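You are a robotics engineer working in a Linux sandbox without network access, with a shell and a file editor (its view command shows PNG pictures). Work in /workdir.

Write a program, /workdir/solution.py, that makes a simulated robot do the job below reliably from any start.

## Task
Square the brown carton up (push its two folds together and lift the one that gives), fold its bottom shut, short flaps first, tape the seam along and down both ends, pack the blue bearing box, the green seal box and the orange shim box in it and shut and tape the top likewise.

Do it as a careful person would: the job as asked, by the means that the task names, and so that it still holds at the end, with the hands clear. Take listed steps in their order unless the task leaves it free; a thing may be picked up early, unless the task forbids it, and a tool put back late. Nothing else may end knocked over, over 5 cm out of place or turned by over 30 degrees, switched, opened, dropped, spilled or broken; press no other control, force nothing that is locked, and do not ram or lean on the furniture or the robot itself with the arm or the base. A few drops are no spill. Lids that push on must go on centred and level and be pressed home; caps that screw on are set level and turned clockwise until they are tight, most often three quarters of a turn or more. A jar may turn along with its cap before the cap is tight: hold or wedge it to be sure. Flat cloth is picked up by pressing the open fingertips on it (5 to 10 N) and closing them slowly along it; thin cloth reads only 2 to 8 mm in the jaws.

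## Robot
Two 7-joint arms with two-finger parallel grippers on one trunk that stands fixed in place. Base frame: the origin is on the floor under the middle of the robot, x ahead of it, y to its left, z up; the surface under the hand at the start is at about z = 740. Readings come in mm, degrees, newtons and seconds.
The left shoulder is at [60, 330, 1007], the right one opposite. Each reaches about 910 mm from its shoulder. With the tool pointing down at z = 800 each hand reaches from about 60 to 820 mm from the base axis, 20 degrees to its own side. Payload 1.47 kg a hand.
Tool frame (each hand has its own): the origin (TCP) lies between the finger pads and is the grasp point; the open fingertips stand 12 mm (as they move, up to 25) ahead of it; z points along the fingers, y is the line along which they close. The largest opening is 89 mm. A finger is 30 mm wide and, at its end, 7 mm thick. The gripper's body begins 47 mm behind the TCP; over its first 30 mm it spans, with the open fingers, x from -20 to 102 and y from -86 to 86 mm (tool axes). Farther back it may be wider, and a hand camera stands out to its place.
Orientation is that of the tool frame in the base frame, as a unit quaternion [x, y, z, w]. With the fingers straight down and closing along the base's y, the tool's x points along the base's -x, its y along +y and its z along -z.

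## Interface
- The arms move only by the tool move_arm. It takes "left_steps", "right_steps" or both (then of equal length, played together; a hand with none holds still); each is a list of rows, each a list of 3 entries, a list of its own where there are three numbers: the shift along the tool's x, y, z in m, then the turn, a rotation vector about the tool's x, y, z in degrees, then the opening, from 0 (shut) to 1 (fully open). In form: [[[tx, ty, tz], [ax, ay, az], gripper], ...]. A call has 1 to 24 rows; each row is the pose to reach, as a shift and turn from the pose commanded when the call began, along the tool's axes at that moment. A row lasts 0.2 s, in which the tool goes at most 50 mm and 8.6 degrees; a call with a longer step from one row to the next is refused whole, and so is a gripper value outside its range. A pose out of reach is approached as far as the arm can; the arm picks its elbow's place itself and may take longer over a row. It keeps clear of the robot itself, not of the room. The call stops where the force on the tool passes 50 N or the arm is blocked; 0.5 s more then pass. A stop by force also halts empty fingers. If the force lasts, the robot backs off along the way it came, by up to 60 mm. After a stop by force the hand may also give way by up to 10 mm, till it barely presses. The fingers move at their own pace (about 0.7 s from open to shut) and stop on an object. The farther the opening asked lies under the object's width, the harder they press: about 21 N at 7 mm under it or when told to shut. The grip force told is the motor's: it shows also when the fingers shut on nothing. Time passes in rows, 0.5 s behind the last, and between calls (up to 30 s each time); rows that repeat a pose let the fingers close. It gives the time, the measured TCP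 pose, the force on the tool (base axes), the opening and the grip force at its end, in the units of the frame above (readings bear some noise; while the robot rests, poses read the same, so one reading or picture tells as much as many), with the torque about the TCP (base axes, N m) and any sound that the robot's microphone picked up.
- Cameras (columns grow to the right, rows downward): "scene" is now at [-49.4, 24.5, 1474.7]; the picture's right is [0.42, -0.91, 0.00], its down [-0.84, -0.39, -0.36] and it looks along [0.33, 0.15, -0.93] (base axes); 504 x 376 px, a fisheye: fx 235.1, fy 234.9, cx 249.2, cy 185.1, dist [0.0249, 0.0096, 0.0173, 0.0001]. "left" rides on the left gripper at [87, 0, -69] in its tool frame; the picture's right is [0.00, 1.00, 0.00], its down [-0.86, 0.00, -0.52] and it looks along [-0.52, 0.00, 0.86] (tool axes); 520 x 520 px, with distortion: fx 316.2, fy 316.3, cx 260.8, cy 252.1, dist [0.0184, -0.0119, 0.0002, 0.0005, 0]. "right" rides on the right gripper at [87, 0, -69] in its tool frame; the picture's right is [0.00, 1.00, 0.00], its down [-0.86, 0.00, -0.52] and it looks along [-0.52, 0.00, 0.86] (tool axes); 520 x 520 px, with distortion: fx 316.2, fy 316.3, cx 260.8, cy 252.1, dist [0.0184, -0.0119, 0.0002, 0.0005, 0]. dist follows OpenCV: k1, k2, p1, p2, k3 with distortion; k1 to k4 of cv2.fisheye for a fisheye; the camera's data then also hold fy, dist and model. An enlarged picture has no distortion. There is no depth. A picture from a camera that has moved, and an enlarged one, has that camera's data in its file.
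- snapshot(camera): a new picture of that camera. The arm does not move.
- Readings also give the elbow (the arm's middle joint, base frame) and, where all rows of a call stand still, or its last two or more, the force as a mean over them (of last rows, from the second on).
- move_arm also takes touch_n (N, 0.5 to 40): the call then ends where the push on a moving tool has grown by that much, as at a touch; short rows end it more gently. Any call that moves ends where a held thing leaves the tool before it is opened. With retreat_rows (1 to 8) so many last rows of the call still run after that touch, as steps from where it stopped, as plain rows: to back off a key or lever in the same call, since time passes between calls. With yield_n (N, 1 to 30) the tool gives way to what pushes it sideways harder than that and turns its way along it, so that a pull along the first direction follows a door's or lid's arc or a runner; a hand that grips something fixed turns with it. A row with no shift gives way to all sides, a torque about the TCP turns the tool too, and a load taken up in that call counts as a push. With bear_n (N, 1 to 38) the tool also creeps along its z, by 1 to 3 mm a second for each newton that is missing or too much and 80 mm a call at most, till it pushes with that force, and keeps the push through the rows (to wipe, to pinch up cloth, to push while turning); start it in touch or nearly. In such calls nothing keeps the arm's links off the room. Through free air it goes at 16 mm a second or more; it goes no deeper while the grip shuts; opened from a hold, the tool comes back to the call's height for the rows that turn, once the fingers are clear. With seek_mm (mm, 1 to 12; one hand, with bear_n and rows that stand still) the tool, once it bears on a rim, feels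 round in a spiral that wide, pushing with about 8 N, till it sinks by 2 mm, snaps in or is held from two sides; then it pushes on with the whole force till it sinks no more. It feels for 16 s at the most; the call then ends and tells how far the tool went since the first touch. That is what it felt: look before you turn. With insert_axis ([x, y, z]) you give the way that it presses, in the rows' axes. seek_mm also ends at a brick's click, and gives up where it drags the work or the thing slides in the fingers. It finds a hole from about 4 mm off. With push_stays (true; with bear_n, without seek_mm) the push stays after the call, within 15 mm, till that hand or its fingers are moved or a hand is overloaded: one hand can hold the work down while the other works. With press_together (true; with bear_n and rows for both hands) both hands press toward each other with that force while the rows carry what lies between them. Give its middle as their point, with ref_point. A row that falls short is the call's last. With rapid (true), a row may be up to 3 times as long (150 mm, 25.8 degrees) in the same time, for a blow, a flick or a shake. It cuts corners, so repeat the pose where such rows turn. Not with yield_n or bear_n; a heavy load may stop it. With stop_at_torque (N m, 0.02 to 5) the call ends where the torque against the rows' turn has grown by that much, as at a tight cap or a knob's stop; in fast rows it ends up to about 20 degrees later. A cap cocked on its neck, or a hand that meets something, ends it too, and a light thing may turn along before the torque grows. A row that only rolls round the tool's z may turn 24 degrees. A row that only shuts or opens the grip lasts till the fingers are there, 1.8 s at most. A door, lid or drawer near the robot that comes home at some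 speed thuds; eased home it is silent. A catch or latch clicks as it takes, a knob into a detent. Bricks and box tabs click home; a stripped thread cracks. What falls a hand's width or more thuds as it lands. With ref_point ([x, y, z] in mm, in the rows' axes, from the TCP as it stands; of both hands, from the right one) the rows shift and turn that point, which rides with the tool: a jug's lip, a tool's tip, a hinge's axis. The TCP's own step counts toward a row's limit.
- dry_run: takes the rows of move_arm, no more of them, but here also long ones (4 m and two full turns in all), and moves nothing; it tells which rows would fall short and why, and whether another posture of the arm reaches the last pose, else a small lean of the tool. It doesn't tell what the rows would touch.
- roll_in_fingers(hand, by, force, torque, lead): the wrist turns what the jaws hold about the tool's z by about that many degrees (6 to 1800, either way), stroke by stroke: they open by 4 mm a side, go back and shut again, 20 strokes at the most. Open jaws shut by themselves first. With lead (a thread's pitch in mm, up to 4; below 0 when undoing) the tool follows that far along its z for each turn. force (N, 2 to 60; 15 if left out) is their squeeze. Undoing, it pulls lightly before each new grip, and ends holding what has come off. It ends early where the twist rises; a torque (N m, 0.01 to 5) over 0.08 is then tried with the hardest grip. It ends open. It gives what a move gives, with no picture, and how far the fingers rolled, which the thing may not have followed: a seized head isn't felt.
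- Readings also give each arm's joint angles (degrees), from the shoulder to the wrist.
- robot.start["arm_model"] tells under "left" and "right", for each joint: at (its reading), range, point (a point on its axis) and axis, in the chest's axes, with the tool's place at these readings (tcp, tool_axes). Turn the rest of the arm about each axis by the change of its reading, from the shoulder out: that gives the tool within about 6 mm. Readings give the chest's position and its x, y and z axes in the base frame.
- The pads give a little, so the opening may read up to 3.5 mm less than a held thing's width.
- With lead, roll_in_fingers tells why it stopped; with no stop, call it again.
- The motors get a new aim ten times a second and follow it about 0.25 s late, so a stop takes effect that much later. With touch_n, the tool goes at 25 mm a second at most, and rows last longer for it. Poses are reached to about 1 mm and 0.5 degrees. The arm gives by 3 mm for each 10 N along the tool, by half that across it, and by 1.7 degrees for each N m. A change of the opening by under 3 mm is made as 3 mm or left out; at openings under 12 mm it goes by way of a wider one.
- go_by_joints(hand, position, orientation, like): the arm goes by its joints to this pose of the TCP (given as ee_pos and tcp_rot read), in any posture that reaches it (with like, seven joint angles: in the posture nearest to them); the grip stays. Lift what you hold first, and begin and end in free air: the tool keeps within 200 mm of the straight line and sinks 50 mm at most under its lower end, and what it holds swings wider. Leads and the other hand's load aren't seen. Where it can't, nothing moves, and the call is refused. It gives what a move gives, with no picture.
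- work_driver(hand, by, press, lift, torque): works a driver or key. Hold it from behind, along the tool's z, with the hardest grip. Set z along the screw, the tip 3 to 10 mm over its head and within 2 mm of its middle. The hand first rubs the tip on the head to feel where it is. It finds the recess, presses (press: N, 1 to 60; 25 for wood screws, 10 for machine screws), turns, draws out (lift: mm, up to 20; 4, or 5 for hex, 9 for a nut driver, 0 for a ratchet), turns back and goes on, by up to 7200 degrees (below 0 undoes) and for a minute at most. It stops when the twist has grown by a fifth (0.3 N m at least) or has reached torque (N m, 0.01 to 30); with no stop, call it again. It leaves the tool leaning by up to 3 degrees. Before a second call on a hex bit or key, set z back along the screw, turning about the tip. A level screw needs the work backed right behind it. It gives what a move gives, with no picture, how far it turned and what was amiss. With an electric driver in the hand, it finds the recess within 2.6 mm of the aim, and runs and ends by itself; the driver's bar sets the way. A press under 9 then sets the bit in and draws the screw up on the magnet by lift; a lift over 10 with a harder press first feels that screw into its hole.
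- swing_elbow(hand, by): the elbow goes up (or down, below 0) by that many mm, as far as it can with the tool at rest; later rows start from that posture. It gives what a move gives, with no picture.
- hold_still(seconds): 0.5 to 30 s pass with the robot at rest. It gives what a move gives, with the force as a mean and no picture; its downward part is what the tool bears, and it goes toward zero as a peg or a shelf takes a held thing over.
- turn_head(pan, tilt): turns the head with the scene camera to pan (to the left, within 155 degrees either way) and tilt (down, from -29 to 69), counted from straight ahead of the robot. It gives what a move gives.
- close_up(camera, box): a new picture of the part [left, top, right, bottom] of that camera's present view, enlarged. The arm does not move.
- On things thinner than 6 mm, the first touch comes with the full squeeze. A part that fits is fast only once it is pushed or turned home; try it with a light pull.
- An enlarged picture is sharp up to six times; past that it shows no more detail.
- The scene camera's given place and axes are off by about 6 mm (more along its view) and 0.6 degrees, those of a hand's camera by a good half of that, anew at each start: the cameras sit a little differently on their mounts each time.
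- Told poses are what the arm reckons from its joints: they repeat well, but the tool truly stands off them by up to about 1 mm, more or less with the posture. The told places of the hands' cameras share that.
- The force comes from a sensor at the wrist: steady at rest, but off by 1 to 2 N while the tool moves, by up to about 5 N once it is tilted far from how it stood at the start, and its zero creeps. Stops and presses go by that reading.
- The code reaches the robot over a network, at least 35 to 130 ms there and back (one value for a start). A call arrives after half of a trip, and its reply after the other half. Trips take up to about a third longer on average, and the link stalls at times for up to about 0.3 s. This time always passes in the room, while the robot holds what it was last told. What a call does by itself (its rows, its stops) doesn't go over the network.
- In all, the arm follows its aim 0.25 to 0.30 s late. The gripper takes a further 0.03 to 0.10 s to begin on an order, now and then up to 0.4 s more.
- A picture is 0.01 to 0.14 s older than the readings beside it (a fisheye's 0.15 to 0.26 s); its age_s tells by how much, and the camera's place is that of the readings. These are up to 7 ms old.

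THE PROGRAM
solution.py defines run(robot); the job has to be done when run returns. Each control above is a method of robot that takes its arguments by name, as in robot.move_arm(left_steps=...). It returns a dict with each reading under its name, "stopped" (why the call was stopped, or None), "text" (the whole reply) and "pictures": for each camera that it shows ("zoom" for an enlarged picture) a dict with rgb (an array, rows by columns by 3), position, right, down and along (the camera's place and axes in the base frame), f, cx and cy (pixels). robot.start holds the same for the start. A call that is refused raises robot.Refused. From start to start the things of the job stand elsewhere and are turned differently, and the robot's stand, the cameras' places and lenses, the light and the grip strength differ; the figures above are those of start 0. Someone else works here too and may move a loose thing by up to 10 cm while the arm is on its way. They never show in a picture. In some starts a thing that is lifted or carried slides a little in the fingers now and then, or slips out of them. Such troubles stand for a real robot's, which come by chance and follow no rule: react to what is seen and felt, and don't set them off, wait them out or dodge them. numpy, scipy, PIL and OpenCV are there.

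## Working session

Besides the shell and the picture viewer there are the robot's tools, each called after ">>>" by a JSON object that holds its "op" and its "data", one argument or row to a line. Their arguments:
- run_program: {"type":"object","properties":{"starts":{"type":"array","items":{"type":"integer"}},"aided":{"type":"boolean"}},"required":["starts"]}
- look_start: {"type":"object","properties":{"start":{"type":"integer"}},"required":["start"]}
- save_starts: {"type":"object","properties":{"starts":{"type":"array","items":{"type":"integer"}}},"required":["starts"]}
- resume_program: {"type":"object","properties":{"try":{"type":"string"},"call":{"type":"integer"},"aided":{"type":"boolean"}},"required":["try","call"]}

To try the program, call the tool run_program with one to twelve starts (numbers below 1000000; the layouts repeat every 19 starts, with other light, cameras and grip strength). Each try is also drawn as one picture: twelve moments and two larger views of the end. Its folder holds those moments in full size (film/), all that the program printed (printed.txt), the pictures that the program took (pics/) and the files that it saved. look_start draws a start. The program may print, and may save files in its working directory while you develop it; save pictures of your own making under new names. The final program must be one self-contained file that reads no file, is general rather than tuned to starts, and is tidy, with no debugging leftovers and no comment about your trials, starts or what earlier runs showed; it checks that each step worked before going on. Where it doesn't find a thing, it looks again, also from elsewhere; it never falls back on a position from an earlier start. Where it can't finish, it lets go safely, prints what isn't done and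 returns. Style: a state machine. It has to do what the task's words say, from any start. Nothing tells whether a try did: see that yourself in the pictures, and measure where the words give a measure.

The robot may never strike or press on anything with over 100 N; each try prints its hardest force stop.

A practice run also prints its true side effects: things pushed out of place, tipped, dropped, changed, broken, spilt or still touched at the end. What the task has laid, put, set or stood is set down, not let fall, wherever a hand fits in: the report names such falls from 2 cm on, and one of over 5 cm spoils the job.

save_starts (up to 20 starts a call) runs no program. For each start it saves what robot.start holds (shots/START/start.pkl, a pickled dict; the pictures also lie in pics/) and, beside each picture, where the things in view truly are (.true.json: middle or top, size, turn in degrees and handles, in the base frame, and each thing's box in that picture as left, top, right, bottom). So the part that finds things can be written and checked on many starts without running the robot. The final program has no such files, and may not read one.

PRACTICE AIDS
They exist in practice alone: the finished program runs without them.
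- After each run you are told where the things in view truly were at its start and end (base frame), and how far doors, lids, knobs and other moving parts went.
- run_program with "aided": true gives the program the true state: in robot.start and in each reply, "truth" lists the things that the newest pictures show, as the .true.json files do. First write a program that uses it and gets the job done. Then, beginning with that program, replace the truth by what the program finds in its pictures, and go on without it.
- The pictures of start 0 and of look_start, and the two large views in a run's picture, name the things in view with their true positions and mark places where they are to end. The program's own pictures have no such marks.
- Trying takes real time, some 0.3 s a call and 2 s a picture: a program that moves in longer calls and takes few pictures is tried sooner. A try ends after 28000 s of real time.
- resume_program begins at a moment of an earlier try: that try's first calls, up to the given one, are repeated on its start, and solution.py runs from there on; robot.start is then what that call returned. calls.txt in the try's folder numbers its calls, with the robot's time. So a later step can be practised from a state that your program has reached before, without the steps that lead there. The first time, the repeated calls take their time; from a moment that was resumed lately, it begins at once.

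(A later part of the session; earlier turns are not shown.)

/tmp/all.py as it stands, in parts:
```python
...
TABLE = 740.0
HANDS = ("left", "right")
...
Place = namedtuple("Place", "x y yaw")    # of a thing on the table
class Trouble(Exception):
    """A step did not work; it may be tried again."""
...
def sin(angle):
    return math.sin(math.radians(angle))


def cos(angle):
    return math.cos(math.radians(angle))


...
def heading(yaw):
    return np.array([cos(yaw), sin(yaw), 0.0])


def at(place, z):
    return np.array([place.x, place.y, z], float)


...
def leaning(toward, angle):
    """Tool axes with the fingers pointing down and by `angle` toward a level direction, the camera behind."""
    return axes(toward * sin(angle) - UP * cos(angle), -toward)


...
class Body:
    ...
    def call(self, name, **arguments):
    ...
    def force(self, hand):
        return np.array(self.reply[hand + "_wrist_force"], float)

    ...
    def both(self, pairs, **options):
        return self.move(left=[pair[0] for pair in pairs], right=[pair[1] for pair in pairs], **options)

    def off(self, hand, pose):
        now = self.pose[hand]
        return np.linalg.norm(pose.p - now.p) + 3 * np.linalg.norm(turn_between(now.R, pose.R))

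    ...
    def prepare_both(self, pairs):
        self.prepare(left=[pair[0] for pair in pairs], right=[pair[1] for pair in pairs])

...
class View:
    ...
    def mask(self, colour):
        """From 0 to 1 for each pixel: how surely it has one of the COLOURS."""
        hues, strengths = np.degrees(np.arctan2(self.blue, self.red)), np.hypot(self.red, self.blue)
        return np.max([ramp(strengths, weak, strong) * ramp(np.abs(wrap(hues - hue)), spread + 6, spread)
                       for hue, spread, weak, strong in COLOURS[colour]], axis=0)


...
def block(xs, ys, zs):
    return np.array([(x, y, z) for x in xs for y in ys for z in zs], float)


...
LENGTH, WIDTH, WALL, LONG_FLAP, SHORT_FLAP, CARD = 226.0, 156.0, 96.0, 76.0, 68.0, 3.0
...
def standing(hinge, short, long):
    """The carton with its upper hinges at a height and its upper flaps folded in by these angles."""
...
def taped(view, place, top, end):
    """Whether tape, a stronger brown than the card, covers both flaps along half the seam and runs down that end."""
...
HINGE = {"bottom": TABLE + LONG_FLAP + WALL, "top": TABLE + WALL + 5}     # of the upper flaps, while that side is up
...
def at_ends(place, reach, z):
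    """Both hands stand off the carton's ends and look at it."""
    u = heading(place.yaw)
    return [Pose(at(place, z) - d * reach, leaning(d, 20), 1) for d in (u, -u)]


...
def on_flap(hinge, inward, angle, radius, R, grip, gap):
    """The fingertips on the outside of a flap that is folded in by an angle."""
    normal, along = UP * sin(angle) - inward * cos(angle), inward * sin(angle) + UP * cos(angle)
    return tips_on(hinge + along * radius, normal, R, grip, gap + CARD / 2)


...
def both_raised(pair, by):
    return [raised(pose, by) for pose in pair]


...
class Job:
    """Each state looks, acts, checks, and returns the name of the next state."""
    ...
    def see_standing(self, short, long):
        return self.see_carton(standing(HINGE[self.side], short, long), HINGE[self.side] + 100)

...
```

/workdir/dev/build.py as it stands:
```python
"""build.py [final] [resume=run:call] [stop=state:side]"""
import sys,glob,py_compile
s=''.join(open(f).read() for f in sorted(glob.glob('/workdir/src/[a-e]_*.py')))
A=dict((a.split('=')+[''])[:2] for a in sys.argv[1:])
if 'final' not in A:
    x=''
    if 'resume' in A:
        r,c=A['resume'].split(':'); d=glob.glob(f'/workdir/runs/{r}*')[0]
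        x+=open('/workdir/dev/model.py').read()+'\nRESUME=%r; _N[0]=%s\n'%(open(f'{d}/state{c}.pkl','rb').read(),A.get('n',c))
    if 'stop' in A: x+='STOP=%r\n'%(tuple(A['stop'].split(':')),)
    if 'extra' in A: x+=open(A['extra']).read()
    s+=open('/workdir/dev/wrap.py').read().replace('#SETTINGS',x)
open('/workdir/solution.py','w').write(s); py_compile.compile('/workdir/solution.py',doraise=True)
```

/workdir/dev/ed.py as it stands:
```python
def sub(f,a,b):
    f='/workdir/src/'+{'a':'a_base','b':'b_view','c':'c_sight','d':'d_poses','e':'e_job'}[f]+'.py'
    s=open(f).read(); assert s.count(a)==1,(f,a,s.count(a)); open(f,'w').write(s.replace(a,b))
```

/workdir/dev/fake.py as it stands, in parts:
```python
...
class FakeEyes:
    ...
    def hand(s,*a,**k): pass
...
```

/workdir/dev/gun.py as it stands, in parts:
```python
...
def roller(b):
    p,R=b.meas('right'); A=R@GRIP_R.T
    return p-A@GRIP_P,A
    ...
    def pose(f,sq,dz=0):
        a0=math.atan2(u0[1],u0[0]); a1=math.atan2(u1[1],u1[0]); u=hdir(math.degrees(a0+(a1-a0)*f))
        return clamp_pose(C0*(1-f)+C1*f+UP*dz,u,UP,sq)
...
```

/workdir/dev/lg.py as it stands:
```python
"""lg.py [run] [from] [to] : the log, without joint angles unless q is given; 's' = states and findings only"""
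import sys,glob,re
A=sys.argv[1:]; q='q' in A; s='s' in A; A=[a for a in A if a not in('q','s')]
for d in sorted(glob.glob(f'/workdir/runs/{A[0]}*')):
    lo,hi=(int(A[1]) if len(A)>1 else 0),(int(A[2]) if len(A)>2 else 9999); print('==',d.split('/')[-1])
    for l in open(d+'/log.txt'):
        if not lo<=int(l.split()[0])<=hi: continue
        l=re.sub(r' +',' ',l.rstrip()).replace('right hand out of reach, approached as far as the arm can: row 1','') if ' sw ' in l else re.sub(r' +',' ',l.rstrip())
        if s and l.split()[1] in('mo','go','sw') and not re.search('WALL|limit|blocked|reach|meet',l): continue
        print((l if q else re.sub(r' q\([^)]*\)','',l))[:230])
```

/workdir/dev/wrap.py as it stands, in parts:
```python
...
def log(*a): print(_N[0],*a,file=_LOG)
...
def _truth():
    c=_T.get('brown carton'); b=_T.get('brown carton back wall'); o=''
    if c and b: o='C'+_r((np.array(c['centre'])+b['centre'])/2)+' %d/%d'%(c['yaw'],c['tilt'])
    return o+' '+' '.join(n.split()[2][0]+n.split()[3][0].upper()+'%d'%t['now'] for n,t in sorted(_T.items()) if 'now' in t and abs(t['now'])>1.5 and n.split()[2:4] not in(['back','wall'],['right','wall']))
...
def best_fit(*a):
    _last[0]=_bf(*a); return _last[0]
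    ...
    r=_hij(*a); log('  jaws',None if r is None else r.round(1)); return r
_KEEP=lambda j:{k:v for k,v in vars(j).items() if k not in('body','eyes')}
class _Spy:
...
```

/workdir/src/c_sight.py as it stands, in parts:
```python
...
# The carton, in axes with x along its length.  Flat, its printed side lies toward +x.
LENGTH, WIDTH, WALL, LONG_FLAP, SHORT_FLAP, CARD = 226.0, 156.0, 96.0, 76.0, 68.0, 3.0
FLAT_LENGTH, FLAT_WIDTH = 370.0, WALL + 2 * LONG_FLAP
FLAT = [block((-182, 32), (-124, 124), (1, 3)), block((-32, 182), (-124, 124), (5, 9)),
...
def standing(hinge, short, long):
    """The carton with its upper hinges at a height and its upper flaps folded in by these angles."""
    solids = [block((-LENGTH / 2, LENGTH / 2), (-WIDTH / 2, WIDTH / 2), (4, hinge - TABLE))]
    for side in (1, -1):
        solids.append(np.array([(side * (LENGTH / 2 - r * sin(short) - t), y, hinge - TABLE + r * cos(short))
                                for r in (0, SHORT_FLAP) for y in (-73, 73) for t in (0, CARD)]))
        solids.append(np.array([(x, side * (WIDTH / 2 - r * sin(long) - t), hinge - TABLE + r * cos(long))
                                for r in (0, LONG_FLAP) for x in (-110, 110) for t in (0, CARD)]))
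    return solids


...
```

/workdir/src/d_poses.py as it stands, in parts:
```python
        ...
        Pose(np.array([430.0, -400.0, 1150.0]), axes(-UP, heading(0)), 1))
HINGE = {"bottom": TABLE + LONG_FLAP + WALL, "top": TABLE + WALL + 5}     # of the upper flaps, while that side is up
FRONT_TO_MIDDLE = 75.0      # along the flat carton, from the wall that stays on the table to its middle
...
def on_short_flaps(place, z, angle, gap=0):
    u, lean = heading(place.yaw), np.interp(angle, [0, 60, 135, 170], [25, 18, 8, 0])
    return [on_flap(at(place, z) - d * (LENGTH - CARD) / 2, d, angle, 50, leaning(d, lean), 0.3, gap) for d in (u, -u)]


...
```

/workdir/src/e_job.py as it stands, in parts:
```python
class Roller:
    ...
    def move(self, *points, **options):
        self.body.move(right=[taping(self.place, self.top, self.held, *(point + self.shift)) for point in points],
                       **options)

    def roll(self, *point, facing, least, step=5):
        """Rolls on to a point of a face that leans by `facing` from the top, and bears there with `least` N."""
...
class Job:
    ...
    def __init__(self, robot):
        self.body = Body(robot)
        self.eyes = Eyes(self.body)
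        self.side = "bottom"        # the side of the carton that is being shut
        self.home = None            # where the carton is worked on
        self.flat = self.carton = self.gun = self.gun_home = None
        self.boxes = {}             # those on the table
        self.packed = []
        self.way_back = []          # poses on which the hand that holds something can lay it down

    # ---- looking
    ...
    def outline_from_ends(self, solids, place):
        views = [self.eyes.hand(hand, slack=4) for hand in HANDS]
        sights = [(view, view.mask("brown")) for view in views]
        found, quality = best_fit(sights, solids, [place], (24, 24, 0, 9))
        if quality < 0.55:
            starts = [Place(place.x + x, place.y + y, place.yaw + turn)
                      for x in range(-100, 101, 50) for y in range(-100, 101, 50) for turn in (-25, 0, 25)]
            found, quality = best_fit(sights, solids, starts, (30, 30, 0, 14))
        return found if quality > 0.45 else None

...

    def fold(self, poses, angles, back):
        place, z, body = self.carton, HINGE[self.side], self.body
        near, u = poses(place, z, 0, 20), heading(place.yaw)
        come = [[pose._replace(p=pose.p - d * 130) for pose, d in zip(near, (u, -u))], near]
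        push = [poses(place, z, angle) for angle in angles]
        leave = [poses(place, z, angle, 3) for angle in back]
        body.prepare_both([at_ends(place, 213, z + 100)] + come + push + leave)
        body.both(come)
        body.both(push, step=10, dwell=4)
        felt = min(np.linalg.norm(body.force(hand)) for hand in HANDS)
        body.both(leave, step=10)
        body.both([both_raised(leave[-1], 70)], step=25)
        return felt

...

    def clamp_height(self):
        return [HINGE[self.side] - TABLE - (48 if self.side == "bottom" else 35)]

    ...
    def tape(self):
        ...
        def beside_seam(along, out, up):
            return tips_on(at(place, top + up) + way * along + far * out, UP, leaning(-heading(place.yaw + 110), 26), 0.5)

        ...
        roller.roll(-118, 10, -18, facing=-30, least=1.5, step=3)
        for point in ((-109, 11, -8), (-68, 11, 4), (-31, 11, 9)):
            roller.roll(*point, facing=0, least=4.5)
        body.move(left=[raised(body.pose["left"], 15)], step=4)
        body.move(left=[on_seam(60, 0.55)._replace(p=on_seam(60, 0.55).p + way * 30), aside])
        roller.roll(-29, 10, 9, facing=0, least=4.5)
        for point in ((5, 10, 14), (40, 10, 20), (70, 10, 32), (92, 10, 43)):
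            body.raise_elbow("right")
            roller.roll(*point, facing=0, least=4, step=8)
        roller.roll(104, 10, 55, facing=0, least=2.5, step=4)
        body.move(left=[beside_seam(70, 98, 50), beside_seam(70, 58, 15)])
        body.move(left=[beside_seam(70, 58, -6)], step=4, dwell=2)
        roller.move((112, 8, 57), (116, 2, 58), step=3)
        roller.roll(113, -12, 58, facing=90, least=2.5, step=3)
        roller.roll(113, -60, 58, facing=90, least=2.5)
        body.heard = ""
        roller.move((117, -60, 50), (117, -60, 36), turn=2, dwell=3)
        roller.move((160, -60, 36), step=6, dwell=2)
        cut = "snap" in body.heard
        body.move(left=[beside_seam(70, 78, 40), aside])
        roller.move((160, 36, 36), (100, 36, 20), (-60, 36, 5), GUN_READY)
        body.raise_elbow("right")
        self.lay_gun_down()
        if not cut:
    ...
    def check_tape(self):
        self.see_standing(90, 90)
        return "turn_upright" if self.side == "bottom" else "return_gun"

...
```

View /tmp/t.png

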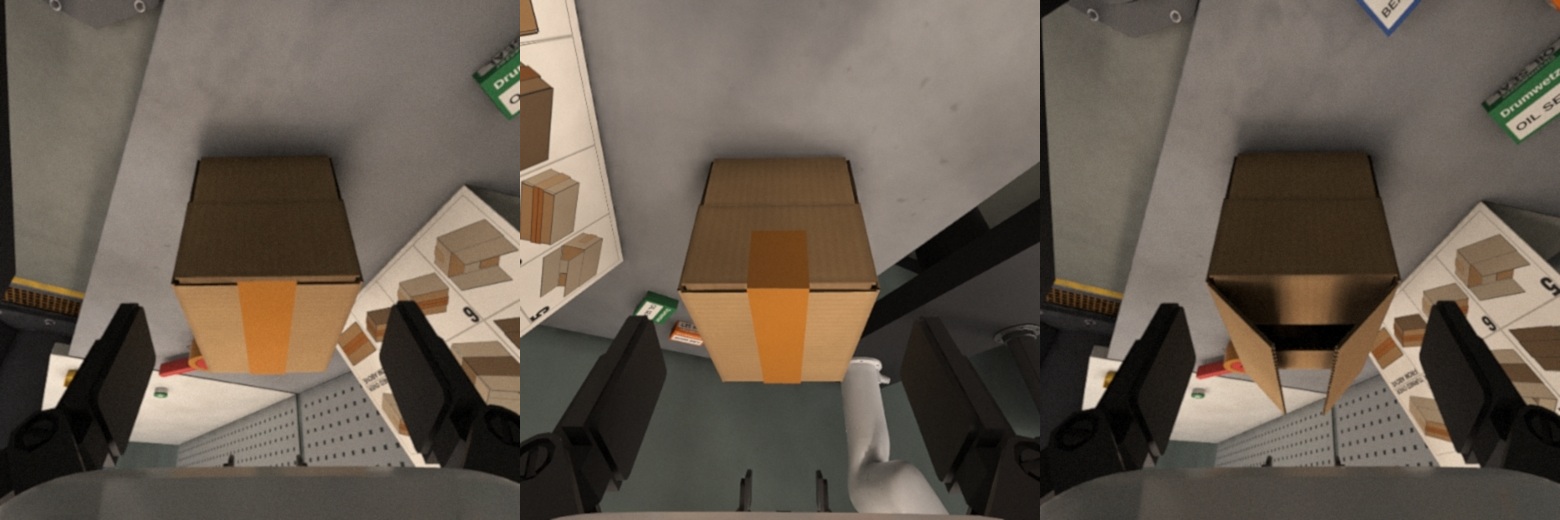

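```bash
cd /workdir; cat > /tmp/x1.py <<'E'
def tr(s,what,full=False):
    r=s.body.call('snapshot',camera='scene')
    log(what,_truth())
    if full:
        for t in r['truth']:
            if 'carton' in t['name'] or 'box' in t['name']: log('     ',{k:v for k,v in t.items() if k not in('box','handles')})
def fs(s):
    s.see_standing(0,0); tr(s,'before',True)
    place, z, body = s.carton, HINGE[s.side], s.body
    poses=on_short_flaps
    near, u = poses(place, z, 0, 20), heading(place.yaw)
    come = [[pose._replace(p=pose.p - d * 130) for pose, d in zip(near, (u, -u))], near]
    body.both(come)
    body.both([poses(place,z,a) for a in np.linspace(0,135,11)],step=10,dwell=2); tr(s,'135')
    for a in (145,155,163):
        body.both([poses(place,z,a)],step=10,dwell=2); tr(s,a,a==163)
    body.both([poses(place,z,a,3) for a in np.linspace(150,65,7)],step=10,dwell=2); tr(s,'rest')
    body.both([poses(place,z,a) for a in np.linspace(80,160,7)],step=10,dwell=2); tr(s,'again')
    body.both([poses(place,z,a,3) for a in np.linspace(150,65,7)],step=10,dwell=2); tr(s,'rest')
    body.both([poses(place,z,a) for a in np.linspace(80,160,7)],step=10,dwell=2); tr(s,'again')
    body.call('hold_still',seconds=15)
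    body.both([poses(place,z,a,3) for a in np.linspace(150,65,7)],step=10,dwell=2); tr(s,'rest after 15 s')
    body.call('hold_still',seconds=10); tr(s,'10 s later')
    return 'done'
Job.fold_short=fs
E
python3 dev/build.py resume=041:263 extra=/tmp/x1.py; head -3 runs/041*/calls.txt; grep -n "^ *26[0-9]" runs/041*/calls.txt | cut -c1-100; sed -n '316,325p' runs/041*/calls.txt | cut -c1-120
```

```text
1 1.5 s turn_head
2 1.5 s snapshot
3 5.8 s go_by_joints
260:260 450.9 s move_arm
261:261 454.4 s move_arm
262:262 456.0 s move_arm
263:263 458.6 s move_arm
264:264 463.0 s go_by_joints
265:265 466.3 s move_arm
266:266 466.3 s snapshot
267:267 466.4 s snapshot
268:268 467.6 s move_arm
269:269 469.2 s move_arm
316 575.1 s close_up
317 581.3 s move_arm
318 581.3 s snapshot
319 581.4 s snapshot
320 586.7 s move_arm
321 590.1 s move_arm
322 590.1 s close_up
323 594.7 s move_arm
324 596.1 s move_arm
325 599.4 s move_arm
```

>>> {"op": "resume_program", "data": {
  "try": "041_start14",
  "call": 263,
  "aided": true
}}

```text
start 14: the program ran to its end; ended at 520 s after 29 calls; force stops 0; side effects: none; picture: runs/042_start14/film.png
truly, at the start (base frame, mm): brown carton middle [520.0, -17.0, 742.0], turned -88.0 degrees; blue bearing box middle [411.0, 273.0, 758.0], turned 81.0 degrees; brown carton inside top [478.0, -19.0, 818.0], turned -88.0 degrees; green seal box middle [598.0, 271.0, 750.0], turned 84.0 degrees; orange shim box middle [378.0, 175.0, 752.0], turned 175.0 degrees; brown carton back wall middle [526.0, -167.0, 751.0], turned to 178.0 degrees (shut 90.0, open 0.0); brown carton back top flap middle [612.0, -164.0, 751.0], turned to 0.0 degrees (shut 90.0, open 0.0); brown carton back bottom flap middle [440.0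, -171.0, 751.0], turned to 0.0 degrees (shut 90.0, open 0.0); brown carton front top flap middle [606.0, -14.0, 742.0], turned to 0.0 degrees (shut 90.0, open 0.0); brown carton left wall middle [518.0, 18.0, 748.0], turned to 2.0 degrees (shut 90.0, open 0.0); brown carton front bottom flap middle [433.0, -21.0, 742.0], turned to 0.0 degrees (shut 90.0, open 0.0); brown carton left top flap middle [601.0, 21.0, 748.0], turned to 0.0 degrees (shut 90.0, open 0.0); brown carton left bottom flap middle [436.0, 14.0, 748.0], turned to 0.0 degrees (shut 90.0, open 0.0); carton leaflet middle [822.0, -24.0, 873.0], turned -75.0 degrees; red tape gun middle [534.0, -492.0, 769.0], turned 1.0 degrees
truly, at the end (base frame, mm): brown carton middle [573.0, -32.0, 790.0], turned -90.0 degrees; blue bearing box middle [520.0, -40.0, 764.0], turned -50.0 degrees; green seal box middle [473.0, 24.0, 757.0], turned -47.0 degrees; brown carton right top flap middle [496.0, -106.0, 835.0], turned to 88.0 degrees (shut 90.0, open 0.0); brown carton left top flap middle [497.0, 42.0, 833.0], turned to 91.8 degrees (shut 90.0, open 0.0); brown carton left wall middle [497.0, 80.0, 790.0], turned to 89.8 degrees (shut 90.0, open 0.0); brown carton right wall middle [496.0, -144.0, 790.0], turned to 89.8 degrees (shut 90.0, open 0.0); brown carton back top flap middle [419.0, -32.0, 876.0], turned to -0.8 degrees (shut 90.0, open 0.0); brown carton front top flap middle [573.0, -32.0, 876.0], turned to 0.1 degrees (shut 90.0, open 0.0); brown carton left bottom flap middle [497.0, 42.0, 745.0], turned to 89.7 degrees (shut 90.0, open 0.0); brown carton back wall middle [420.0, -32.0, 790.0], turned to 90.2 degrees (shut 90.0, open 0.0); carton leaflet middle [822.0, -24.0, 873.0],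 turned -75.0 degrees; red tape gun middle [590.0, -484.0, 769.0], turned 60.0 degrees
truly, parts that move: brown carton back wall turns from 90 (shut) to 0 (open) degrees: 178 at the start, 89.9 to 178 on the way, 90.2 at the end; brown carton back top flap turns from 90 (shut) to 0 (open) degrees: 0 at the start, -0.8 to 1.4 on the way, -0.8 at the end; brown carton back bottom flap turns from 90 (shut) to 0 (open) degrees: 0 at the start, 0 to 90.3 on the way, 90 at the end; brown carton front top flap turns from 90 (shut) to 0 (open) degrees: 0 at the start, 0 to 1 on the way, 0.1 at the end; brown carton left wall turns from 90 (shut) to 0 (open) degrees: 2 at the start, 2 to 90.1 on the way, 89.8 at the end; brown carton front bottom flap turns from 90 (shut) to 0 (open) degrees: 0 at the start, 0 to 90.3 on the way, 90.1 at the end; brown carton left top flap turns from 90 (shut) to 0 (open) degrees: 0 at the start, 0 to 151 on the way, 91.8 at the end; brown carton left bottom flap turns from 90 (shut) to 0 (open) degrees: 0 at the start, 0 to 90 on the way, 89.7 at the end
Done: the carton is packed and taped.
```

```bash
cd /workdir; sed -E 's/ +/ /g; s/ q\([^)]*\)//g' runs/042*/log.txt | cut -c1-250
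```

```text
265 STATE fold_short top 459.6
266 go l(490,183,941) F(0,0,0) w64 
267 mo l(490,183,941) F(0,0,0) w89 r(500,-243,941) F(0,0,0) w89 
269 see (495,-30,-89) -> (496,-32,-90) 0.63 C(496,-32,790) -90/90 bB90 fB90 lB89 lW89 rB89
270 before C(496,-32,790) -90/90 bB90 fB90 lB89 lW89 rB89
270 {'name': 'brown carton', 'centre': [573.0, -32.0, 790.0], 'size': [220.0, 96.0, 4.0], 'yaw': -90.0, 'tilt': 90, 'foot_top_z': [742.0, 838.0]}
270 {'name': 'blue bearing box', 'centre': [520.0, -41.0, 764.0], 'size': [56.0, 56.0, 36.0], 'yaw': -50.0, 'tilt': 3, 'foot_top_z': [744.0, 784.0]}
270 {'name': 'brown carton right top flap', 'centre': [496.0, -144.0, 872.0], 'moves': 'turns', 'axis': [-1.0, 0.0, 0.0], 'pivot': [496.0, -144.0, 834.0], 'now': -0.0, 'shut_open': [90.0, 0.0]}
270 {'name': 'brown carton left top flap', 'centre': [496.0, 80.0, 872.0], 'moves': 'turns', 'axis': [1.0, 0.0, 0.0], 'pivot': [496.0, 80.0, 834.0], 'now': 0.0, 'shut_open': [90.0, 0.0]}
270 {'name': 'brown carton right wall', 'centre': [496.0, -144.0, 790.0], 'moves': 'turns', 'axis': [0.0, 0.0, -1.0], 'pivot': [571.0, -142.0, 790.0], 'now': 89.8, 'shut_open': [90.0, 0.0]}
270 {'name': 'brown carton left wall', 'centre': [496.0, 80.0, 790.0], 'moves': 'turns', 'axis': [0.0, 0.0, -1.0], 'pivot': [421.0, 78.0, 790.0], 'now': 89.8, 'shut_open': [90.0, 0.0]}
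270 {'name': 'brown carton front top flap', 'centre': [573.0, -32.0, 876.0], 'moves': 'turns', 'axis': [0.0, -1.0, 0.0], 'pivot': [573.0, -32.0, 838.0], 'now': 0.1, 'shut_open': [90.0, 0.0]}
270 {'name': 'brown carton back top flap', 'centre': [419.0, -32.0, 876.0], 'moves': 'turns', 'axis': [0.0, 1.0, 0.0], 'pivot': [419.0, -32.0, 838.0], 'now': -0.8, 'shut_open': [90.0, 0.0]}
270 {'name': 'brown carton right bottom flap', 'centre': [496.0, -105.0, 745.0], 'moves': 'turns', 'axis': [1.0, 0.0, 0.0], 'pivot': [496.0, -144.0, 746.0], 'now': 89.8, 'shut_open': [90.0, 0.0]}
270 {'name': 'brown carton left bottom flap', 'centre': [496.0, 42.0, 745.0], 'moves': 'turns', 'axis': [-1.0, 0.0, 0.0], 'pivot': [496.0, 80.0, 746.0], 'now': 89.8, 'shut_open': [90.0, 0.0]}
270 {'name': 'brown carton back wall', 'centre': [419.0, -32.0, 790.0], 'moves': 'turns', 'axis': [0.0, 0.0, -1.0], 'pivot': [421.0, -142.0, 790.0], 'now': 90.2, 'shut_open': [90.0, 0.0]}
270 {'name': 'carton leaflet', 'centre': [822.0, -24.0, 873.0], 'size': [420.0, 193.0, 265.0], 'yaw': -75.0, 'tilt': 0, 'foot_top_z': [740.0, 1005.0]}
271 mo l(495,124,913) F(0,0,0) w26 r(496,-187,914) F(0,1,0) w27 
272 mo l(496,36,842) F(1,-1,4) w26 r(497,-99,843) F(2,3,4) w27 
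273 135 C(496,-32,790) -90/90 bB90 fB90 lB89 lT123 lW89 rB89 rT122
274 mo l(496,40,835) F(0,-2,3) w26 r(497,-103,836) F(0,3,4) w27 
275 145 C(496,-32,790) -90/90 bB90 fB90 lB89 lT135 lW89 rB89 rT135
276 mo l(496,45,829) F(0,-2,4) w26 r(497,-107,830) F(0,4,4) w27 
277 155 C(496,-32,790) -90/90 bB90 fB90 lB89 lT147 lW89 rB89 rT144
278 mo l(496,46,827) F(1,-7,6) w26 r(497,-107,830) F(0,10,8) w27 
279 163 C(496,-32,790) -90/90 bB90 fB90 lB89 lT150 lW89 rB89 rT145
279 {'name': 'brown carton', 'centre': [573.0, -32.0, 790.0], 'size': [220.0, 96.0, 4.0], 'yaw': -90.0, 'tilt': 90, 'foot_top_z': [742.0, 838.0]}
279 {'name': 'blue bearing box', 'centre': [520.0, -41.0, 764.0], 'size': [56.0, 56.0, 36.0], 'yaw': -50.0, 'tilt': 3, 'foot_top_z': [743.0, 784.0]}
279 {'name': 'brown carton left top flap', 'centre': [497.0, 61.0, 801.0], 'moves': 'turns', 'axis': [1.0, 0.0, 0.0], 'pivot': [497.0, 80.0, 834.0], 'now': 150.9, 'shut_open': [90.0, 0.0]}
279 {'name': 'brown carton right top flap', 'centre': [496.0, -122.0, 803.0], 'moves': 'turns', 'axis': [-1.0, 0.0, 0.0], 'pivot': [496.0, -144.0, 834.0], 'now': 145.0, 'shut_open': [90.0, 0.0]}
279 {'name': 'brown carton left wall', 'centre': [497.0, 80.0, 790.0], 'moves': 'turns', 'axis': [0.0, 0.0, -1.0], 'pivot': [422.0, 78.0, 790.0], 'now': 89.8, 'shut_open': [90.0, 0.0]}
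279 {'name': 'brown carton right wall', 'centre': [496.0, -144.0, 790.0], 'moves': 'turns', 'axis': [0.0, 0.0, -1.0], 'pivot': [571.0, -142.0, 790.0], 'now': 89.8, 'shut_open': [90.0, 0.0]}
279 {'name': 'brown carton left bottom flap', 'centre': [497.0, 42.0, 745.0], 'moves': 'turns', 'axis': [-1.0, 0.0, 0.0], 'pivot': [497.0, 80.0, 746.0], 'now': 89.7, 'shut_open': [90.0, 0.0]}
279 {'name': 'brown carton right bottom flap', 'centre': [496.0, -105.0, 745.0], 'moves': 'turns', 'axis': [1.0, 0.0, 0.0], 'pivot': [496.0, -144.0, 746.0], 'now': 89.7, 'shut_open': [90.0, 0.0]}
279 {'name': 'brown carton back wall', 'centre': [420.0, -32.0, 790.0], 'moves': 'turns', 'axis': [0.0, 0.0, -1.0], 'pivot': [421.0, -142.0, 790.0], 'now': 90.2, 'shut_open': [90.0, 0.0]}
279 {'name': 'brown carton front top flap', 'centre': [573.0, -32.0, 876.0], 'moves': 'turns', 'axis': [0.0, -1.0, 0.0], 'pivot': [573.0, -32.0, 838.0], 'now': 0.1, 'shut_open': [90.0, 0.0]}
279 {'name': 'brown carton back top flap', 'centre': [419.0, -32.0, 876.0], 'moves': 'turns', 'axis': [0.0, 1.0, 0.0], 'pivot': [420.0, -32.0, 838.0], 'now': -0.8, 'shut_open': [90.0, 0.0]}
279 {'name': 'carton leaflet', 'centre': [822.0, -24.0, 873.0], 'size': [420.0, 193.0, 265.0], 'yaw': -75.0, 'tilt': 0, 'foot_top_z': [740.0, 1005.0]}
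280 mo l(495,45,890) F(0,0,0) w26 r(496,-108,892) F(1,0,0) w27 
281 rest C(496,-32,790) -90/90 bB90 fB90 lB89 lT83 lW89 rB89 rT81
282 mo l(496,47,828) F(-1,-5,7) w26 r(497,-107,831) F(-2,8,11) w27 
283 again C(496,-32,790) -90/90 bB90 fB90 lB89 lT150 lW89 rB89 rT145
284 mo l(496,44,891) F(0,0,0) w26 r(496,-108,892) F(0,0,0) w27 
285 rest C(496,-32,790) -90/90 bB90 fB90 lB89 lT86 lW89 rB89 rT84
286 mo l(496,46,828) F(-1,-5,8) w26 r(497,-107,831) F(-3,8,12) w27 
287 again C(496,-32,790) -90/90 bB90 fB90 lB89 lT150 lW89 rB89 rT145
289 mo l(495,44,890) F(0,0,0) w26 r(496,-108,892) F(0,0,0) w27 
290 rest after 15 s C(496,-32,790) -90/90 bB90 fB90 lB89 lT91 lW89 rB89 rT88
292 10 s later C(496,-32,790) -90/90 bB90 fB90 lB89 lT91 lW89 rB89 rT88
292 END 520.1 dict_keys(['left', 'right'])
```

```bash
cd /workdir; cp -r src /tmp/src_041; cat > /tmp/p.py <<'E'
exec(open('dev/ed.py').read())
sub('c','''LENGTH, WIDTH, WALL, LONG_FLAP, SHORT_FLAP, CARD = 226.0, 156.0, 96.0, 76.0, 68.0, 3.0
FLAT_LENGTH, FLAT_WIDTH = 370.0, WALL + 2 * LONG_FLAP''','''LENGTH, WIDTH, WALL, FLAP, CARD = 226.0, 156.0, 96.0, 76.0, 3.0
SHORT_HINGE_DROP = 4.0      # the short flaps hinge this much lower than the long ones
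FLAT_LENGTH, FLAT_WIDTH = 370.0, WALL + 2 * FLAP''')
sub('c','''    solids = [block((-LENGTH / 2, LENGTH / 2), (-WIDTH / 2, WIDTH / 2), (4, hinge - TABLE))]
    for side in (1, -1):
        solids.append(np.array([(side * (LENGTH / 2 - r * sin(short) - t), y, hinge - TABLE + r * cos(short))
                                for r in (0, SHORT_FLAP) for y in (-73, 73) for t in (0, CARD)]))
        solids.append(np.array([(x, side * (WIDTH / 2 - r * sin(long) - t), hinge - TABLE + r * cos(long))
                                for r in (0, LONG_FLAP) for x in (-110, 110) for t in (0, CARD)]))''',
'''    z = hinge - TABLE
    solids = [block((-LENGTH / 2, LENGTH / 2), (-WIDTH / 2, WIDTH / 2), (4, z))]
    for side in (1, -1):
        solids.append(np.array([(side * (LENGTH / 2 - r * sin(short) - t), y, z - SHORT_HINGE_DROP + r * cos(short))
                                for r in (0, FLAP) for y in (-73, 73) for t in (0, CARD)]))
        solids.append(np.array([(x, side * (WIDTH / 2 - r * sin(long) - t), z + r * cos(long))
                                for r in (0, FLAP) for x in (-110, 110) for t in (0, CARD)]))''')
sub('d','''HINGE = {"bottom": TABLE + LONG_FLAP + WALL, "top": TABLE + WALL + 5}''','''HINGE = {"bottom": TABLE + FLAP + WALL, "top": TABLE + WALL + 2}''')
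sub('d','''    return [on_flap(at(place, z) - d * (LENGTH - CARD) / 2, d, angle, 50, leaning(d, lean), 0.3, gap) for d in (u, -u)]''',
'''    return [on_flap(at(place, z - SHORT_HINGE_DROP) - d * (LENGTH - CARD) / 2, d, angle, 50, leaning(d, lean), 0.3, gap)
            for d in (u, -u)]''')
s=open('src/e_job.py').read()
a=s.index('    def fold(self'); b=s.index('    def clamp_height')
s=s[:a]+'''    def fold(self, poses, angles, springs_to, seconds):
        """Pushes a pair of flaps in and holds them till their creases set.  Returns the angle that was reached."""
        place, z, body = self.carton, HINGE[self.side], self.body
        near, u = poses(place, z, 0, 20), heading(place.yaw)
        come = [[pose._replace(p=pose.p - d * 130) for pose, d in zip(near, (u, -u))], near]
        push = {angle: poses(place, z, angle) for angle in angles}
        body.prepare_both([at_ends(place, 213, z + 100)] + come + list(push.values()))
        body.both(come)
        body.both(list(push.values()), step=5, touch=14)
        reached = min(angles, key=lambda angle: body.off("left", push[angle][0]))
        body.call("hold_still", seconds=seconds if reached > springs_to else 0.5)
        felt = min(np.linalg.norm(body.force(hand)) for hand in HANDS)
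        leave = [poses(place, z, angle, 3) for angle in angles[::-1] if springs_to <= angle <= reached] or [near]
        body.both(leave, step=10)
        body.both([both_raised(leave[-1], 70)], step=25)
        if felt < 1:
            raise Trouble("a flap was not felt")
        return reached

    def fold_short(self):
        """Folds the short flaps far down inside, so that they spring back no further than level."""
        self.see_standing(0, 0)
        if self.fold(on_short_flaps, np.linspace(0, 152, 13), springs_to=60, seconds=18) < 120:
            raise Trouble("a short flap met something")
        return "fold_long"

    def fold_long(self):
        """Folds the long flaps; if they catch on the short ones' edges, those are folded again."""
        self.see_standing(90, 0)
        reached = self.fold(on_long_flaps, np.linspace(0, 94, 11), springs_to=25, seconds=3)
        return "turn_to_gun" if reached > 70 else "fold_short"

'''+s[b:]
open('src/e_job.py','w').write(s)
sub('e','''        roller.roll(104, 10, 55, facing=0, least=2.5, step=4)
        body.move(left=[beside_seam(70, 98, 50), beside_seam(70, 58, 15)])
        body.move(left=[beside_seam(70, 58, -6)], step=4, dwell=2)
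        roller.move((112, 8, 57), (116, 2, 58), step=3)
        roller.roll(113, -12, 58, facing=90, least=2.5, step=3)
        roller.roll(113, -60, 58, facing=90, least=2.5)
''','''        roller.roll(104, 10, 55, facing=0, least=4.5, step=4)
        body.move(left=[beside_seam(70, 98, 50), beside_seam(70, 58, 15)])
        body.move(left=[beside_seam(70, 58, -7)], step=4, dwell=2)
        roller.move((112, 8, 57), (116, 2, 58), step=3)
        for up in (-12, -35, -60):
            roller.roll(113, up, 58, facing=90, least=5.2, step=4)
''')
sub('e','''            roller.roll(*point, facing=0, least=4, step=8)''','''            roller.roll(*point, facing=0, least=5, step=8)''')
sub('e','''        self.see_standing(90, 90)
        return "turn_upright" if self.side == "bottom" else "return_gun"''','''        place = self.see_standing(90, 90)
        if not all(taped(view, place, HINGE[self.side] + 2, end) for view, end in zip(self.views, (-1, 1))):
            print("check_tape: the tape does not cover the seam and both ends")
            return "turn_to_gun"
        return "turn_upright" if self.side == "bottom" else "return_gun"''')
sub('e','''        views = [self.eyes.hand(hand, slack=4) for hand in HANDS]
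        sights = [(view, view.mask("brown")) for view in views]''','''        self.views = [self.eyes.hand(hand, slack=4) for hand in HANDS]
        sights = [(view, view.mask("brown")) for view in self.views]''')
sub('e','''        self.packed = []
''','''        self.packed = []
        self.views = []             # the newest pictures of the carton from its two ends
''')
E
python3 /tmp/p.py; sed -i "s/if k not in('body','eyes')}/if k not in('body','eyes','views')}/" dev/wrap.py; grep -n "LONG_FLAP\|SHORT_FLAP" src/*.py dev/fake.py; python3 - <<'E'
exec(open('/workdir/dev/pic.py').read())
for run,l,r,pl in(('040','217_left','218_right',Place(499,-30,-59)),('041','215_left','216_right',Place(498,-28,-59))):
    print([taped(hand(run,n),pl,914,e) for n,e in((l,-1),(r,1))])
for l,r,sh in(('312_left','313_right',(0,0)),('322_left','323_right',(90,0)),('332_left','333_right',(90,0)),('332_left','333_right',(80,5))):
    vs=[hand('041',n,4) for n in(l,r)]
    print(best_fit([(v,v.mask('brown')) for v in vs],standing(838,*sh),[Place(496,-32,-90)],(24,24,0,9)))
E
python3 dev/build.py resume=041:263
```

```text
[True, False]
[False, True]
(Place(x=np.float64(494.557475582269), y=np.float64(-31.829246636158732), yaw=np.float64(-90.07683901372857)), np.float64(0.7069929391501343))
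(Place(x=np.float64(495.0082644628099), y=np.float64(-31.79509596339048), yaw=np.float64(-90.14087152516905)), np.float64(0.7053388066652442))
(Place(x=np.float64(512.0), y=np.float64(-25.81818181818182), yaw=np.float64(-91.94628099173553)), np.float64(0.4477433251024049))
(Place(x=np.float64(513.6474284543406), y=np.float64(-25.6132777815723), yaw=np.float64(-91.70039614780411)), np.float64(0.6730984418820112))
```

>>> {"op": "resume_program", "data": {
  "try": "041_start14",
  "call": 263,
  "aided": true
}}

```text
start 14: the program ran to its end; ended at 693 s after 116 calls; force stops 0; side effects: none; picture: runs/043_start14/film.png
truly, at the start (base frame, mm): brown carton middle [520.0, -17.0, 742.0], turned -88.0 degrees; blue bearing box middle [411.0, 273.0, 758.0], turned 81.0 degrees; brown carton inside top [478.0, -19.0, 818.0], turned -88.0 degrees; green seal box middle [598.0, 271.0, 750.0], turned 84.0 degrees; orange shim box middle [378.0, 175.0, 752.0], turned 175.0 degrees; brown carton back wall middle [526.0, -167.0, 751.0], turned to 178.0 degrees (shut 90.0, open 0.0); brown carton back top flap middle [612.0, -164.0, 751.0], turned to 0.0 degrees (shut 90.0, open 0.0); brown carton back bottom flap middle [440.0, -171.0, 751.0], turned to 0.0 degrees (shut 90.0, open 0.0); brown carton front top flap middle [606.0, -14.0, 742.0], turned to 0.0 degrees (shut 90.0, open 0.0); brown carton left wall middle [518.0, 18.0, 748.0], turned to 2.0 degrees (shut 90.0, open 0.0); brown carton front bottom flap middle [433.0, -21.0, 742.0], turned to 0.0 degrees (shut 90.0, open 0.0); brown carton left top flap middle [601.0, 21.0, 748.0], turned to 0.0 degrees (shut 90.0, open 0.0); brown carton left bottom flap middle [436.0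, 14.0, 748.0], turned to 0.0 degrees (shut 90.0, open 0.0); carton leaflet middle [822.0, -24.0, 873.0], turned -75.0 degrees; red tape gun middle [534.0, -492.0, 769.0], turned 1.0 degrees
truly, at the end (base frame, mm): brown carton middle [566.0, 6.0, 790.0], turned -59.0 degrees; brown carton left top flap middle [463.0, 29.0, 834.0], turned to 90.0 degrees (shut 90.0, open 0.0); brown carton left wall middle [443.0, 62.0, 790.0], turned to 89.8 degrees (shut 90.0, open 0.0); brown carton front top flap middle [534.0, -14.0, 838.0], turned to 90.3 degrees (shut 90.0, open 0.0); red tape gun middle [534.0, -493.0, 769.0], turned 2.0 degrees; brown carton back top flap middle [468.0, -54.0, 838.0], turned to 90.1 degrees (shut 90.0, open 0.0); brown carton left bottom flap middle [463.0, 29.0, 745.0], turned to 89.7 degrees (shut 90.0, open 0.0)
truly, parts that move: brown carton back wall turns from 90 (shut) to 0 (open) degrees: 178 at the start, 90.2 to 178 on the way, 90.2 at the end; brown carton back top flap turns from 90 (shut) to 0 (open) degrees: 0 at the start, -0.8 to 90.3 on the way, 90.1 at the end; brown carton back bottom flap turns from 90 (shut) to 0 (open) degrees: 0 at the start, 0 to 90 on the way, 90 at the end; brown carton front top flap turns from 90 (shut) to 0 (open) degrees: 0 at the start, 0 to 90.3 on the way, 90.3 at the end; brown carton left wall turns from 90 (shut) to 0 (open) degrees: 2 at the start, 2 to 89.8 on the way, 89.8 at the end; brown carton front bottom flap turns from 90 (shut) to 0 (open) degrees: 0 at the start, 0 to 90.1 on the way, 90.1 at the end; brown carton left top flap turns from 90 (shut) to 0 (open) degrees: 0 at the start, 0 to 147.5 on the way, 90 at the end; brown carton left bottom flap turns from 90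 (shut) to 0 (open) degrees: 0 at the start, 0 to 89.8 on the way, 89.7 at the end
Done: the carton is packed and taped.
```

```bash
cd /workdir; python3 dev/lg.py 043 | cut -c1-140; ls runs/043*/pics | grep png | tr '\n' ' '
```

```text
== 043_start14
265 STATE fold_short top 459.6
266 go l(490,184,938) F(0,0,0) w64
267 mo l(490,184,938) F(-1,0,0) w89 r(501,-243,938) F(1,0,0) w89
269 see (495,-30,-89) -> (495,-32,-90) 0.72 C(496,-32,790) -90/90 bB90 fB90 lB89 lW89 rB89
270 mo l(496,180,938) F(-1,0,0) w89 r(494,-245,938) F(1,0,0) w89
271 mo l(496,123,907) F(0,0,0) w26 r(495,-187,906) F(0,0,0) w27
272 mo l(497,51,892) F(0,4,2) w26 r(496,-116,891) F(1,-3,2) w27
273 mo l(496,42,825) F(0,-1,4) w26 r(496,-105,827) F(-1,4,10) w27
275 mo l(496,44,886) F(0,0,0) w26 r(495,-110,886) F(0,0,0) w27
276 mo l(496,44,957) F(0,0,0) w26 r(496,-110,956) F(1,0,0) w27
276 STATE fold_long top 500.9
277 mo l(496,180,939) F(0,0,-1) w89 r(495,-246,938) F(0,0,1) w89
279 see (495,-32,-90) -> (496,-32,-90) 0.71 C(497,-32,790) -90/90 bB90 fB90 lB89 lT89 lW89 rB89 rT88
280 go r(497,-245,938) F(0,0,1) w89
281 mo l(611,-30,918) F(0,1,0) w0 r(382,-34,917) F(1,0,0) w0
282 mo l(555,-26,914) F(4,0,1) w0 r(439,-36,910) F(-6,1,1) w0
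283 mo l(526,-25,870) F(1,2,6) w0 r(469,-38,867) F(-3,0,7) w0
285 mo l(564,-27,918) F(0,0,0) w0 r(429,-37,917) F(1,0,0) w0
286 mo l(564,-27,987) F(-1,0,0) w0 r(429,-37,987) F(1,0,1) w0
286 STATE turn_to_gun top 522.4
287 go r(497,-246,938) F(1,0,0) w0
288 mo l(497,181,937) F(0,1,0) w89 r(496,-244,938) F(1,0,0) w89
290 see (496,-32,-90) -> (498,-31,-91) 0.78 C(498,-31,790) -91/90 bB90 bT50 fB90 fT49 lB89 lT89 lW89 rB89 rT87
291 mo l(500,182,950) F(0,0,0) w89 r(495,-245,950) F(1,0,0) w89
292 mo l(500,128,810) F(0,0,-1) w71 r(497,-191,810) F(0,0,1) w71
293 mo l(500,110,810) F(0,0,-1) w71 r(497,-172,810) F(1,0,0) w71
294 mo l(500,104,810) F(-1,8,0) w71 r(498,-166,810) F(-1,-8,1) w71
295 mo l(428,88,811) F(-3,6,-2) w71 r(564,-147,813) F(4,-6,-2) w71
296 mo l(428,88,810) F(-4,6,2) w72 r(564,-147,811) F(2,-7,0) w71
297 mo l(423,98,810) F(0,1,-1) w71 r(569,-153,811) F(0,0,0) w71
298 mo l(400,136,870) F(0,0,0) w71 r(591,-193,870) F(1,0,0) w71
299 mo l(400,137,950) F(0,0,0) w71 r(590,-193,950) F(1,1,0) w71
299 STATE turn_to_gun top 540.4
300 mo l(389,156,938) F(0,0,0) w89 r(602,-212,939) F(0,0,0) w89
302 see (495,-28,-60) -> (495,-30,-60) 0.74 C(494,-30,790) -60/90 bB90 bT50 fB90 fT49 lB89 lT89 lW89 rB89 rT87
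302 STATE tape top 541.8
303 go l(464,24,952) F(0,1,0) w89
304 mo l(464,24,952) F(0,1,0) w67
305 mo l(464,24,914) F(0,1,0) w67
306 mo l(464,24,866) F(0,1,9) w49
307 mo r(562,-565,977) F(1,0,0) w89
308 find red tape (590,-482,60) (590,-484,769,60,0)
309 mo r(584,-528,818) F(0,0,0) w44
310 mo r(584,-528,773) F(0,0,0) w44
311 mo r(584,-528,773) F(1,0,0) w22
312 jaws [-27.4 -8.7 6.8]
313 mo r(584,-528,773) F(0,0,0) w22
314 sw r(584,-528,773) F(0,1,1) w22 
315 mo r(589,-509,864) F(1,0,-3) w22
316 mo r(655,-312,1031) F(0,-1,-3) w22
317 sw r(655,-313,1031) F(0,0,-4) w22 
318 jaws [-31.3 -7. 7.6]
319 mo r(632,-274,901) F(1,0,-3) w22
320 mo r(625,-262,902) F(2,-3,-3) w22
321 mo r(624,-261,902) F(3,-4,-3) w22 rip
322 mo r(624,-260,902) F(3,-5,-3) w22
323 mo r(623,-259,934) F(3,-5,-4) w22 rip, snap, rip
324 mo r(623,-259,955) F(3,-5,-4) w22 rip
325 mo r(610,-236,988) F(1,-2,-1) w22 rip
326 mo r(593,-206,1014) F(0,0,-3) w22
327 mo r(593,-205,1013) F(1,-1,-3) w22
328 mo r(593,-205,1013) F(2,-2,-1) w22
329 mo r(573,-170,1028) F(1,0,3) w22
330 mo r(533,-102,1036) F(0,-1,3) w22 rip, rip
331 mo r(506,-56,1038) F(1,-1,4) w22 rip, rip
332 mo l(462,26,876) F(0,0,-1) w48
333 mo l(505,211,958) F(-1,1,0) w44
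334 mo r(506,-55,1038) F(1,-1,6) w22
335 sw r(506,-55,1038) F(1,-1,6) w22 
336 mo r(480,-11,1037) F(1,-1,4) w22 rip
337 sw r(480,-11,1037) F(1,-1,4) w22 
338 mo r(453,35,1035) F(1,-1,5) w22 rip
339 sw r(453,36,1035) F(1,-1,3) w22 
340 mo r(419,95,1024) F(0,0,3) w22 rip, rip
341 sw r(419,94,1024) F(1,-1,2) w22 
342 mo r(392,141,1007) F(0,0,3) w22 rip
343 mo r(371,178,982) F(0,0,2) w22
344 mo l(516,67,883) F(-1,0,0) w44
345 mo l(518,66,866) F(-4,2,11) w45
346 mo r(360,195,965) F(-1,2,-2) w22
347 mo r(361,193,951) F(-2,4,-3) w22 rip
348 mo r(361,192,951) F(-2,4,-3) w22
349 mo r(363,190,950) F(-2,4,-3) w22
350 mo r(363,188,951) F(-2,5,-2) w22
351 mo r(364,188,928) F(-3,5,-3) w22 rip
352 mo r(364,187,902) F(-3,5,-3) w22 snap, rip
353 mo r(390,142,948) F(-4,7,1) w22 snap
354 mo r(372,174,945) F(0,0,-4) w22
355 mo l(504,210,957) F(-1,0,-1) w44
356 mo r(656,-313,1028) F(1,0,-4) w22
357 sw r(656,-314,1028) F(0,0,-3) w22 
358 mo r(590,-510,864) F(1,0,-4) w22
359 mo r(584,-529,773) F(0,0,-2) w22
360 mo r(584,-528,773) F(0,0,1) w45
361 mo r(584,-528,987) F(0,0,0) w45
361 STATE check_tape top 662.7
362 go l(388,153,938) F(0,0,0) w44
363 mo l(388,155,938) F(0,0,0) w89 r(604,-216,938) F(1,0,0) w89
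365 see (495,-30,-60) -> (501,-34,-59) 0.71 C(500,-34,790) -59/90 bB90 bT90 fB90 fT90 lB89 lT90 lW89 rB89 rT90
365 STATE return_gun top 667.5
366 mo l(388,154,1000) F(0,0,-1) w89 r(603,-216,1000) F(0,0,0) w89
367 go l(440,250,1120) F(0,0,0) w89
368 go r(607,-488,983) F(0,0,0) w89
369 find red tape (589,-486,60) (589,-485,769,60,0)
370 mo r(583,-531,817) F(1,0,0) w45
371 mo r(583,-531,772) F(0,0,0) w45
372 mo r(583,-531,772) F(1,0,0) w22
373 mo r(492,-511,772) F(2,0,0) w22
374 mo r(492,-511,772) F(0,0,0) w45
375 mo r(492,-512,988) F(1,0,0) w45
376 mo r(536,-511,982) F(0,0,1) w88
377 find red tape (533,-494,2) (534,-493,769,2,0)
377 STATE hands_clear top 690.1
378 mo r(537,-512,1000) F(0,0,0) w88
379 mo r(430,-401,1151) F(1,0,0) w88
379 END 693.4 dict_keys(['left', 'right'])
314_scene.png 317_left.png 318_right.png 328_left.png 329_right.png 340_left.png 341_right.png 352_left.png 353_right.png 360_right.png 364_right.png 370_right.png 419_left.png 420_right.png 424_right.png 433_right.png 
```

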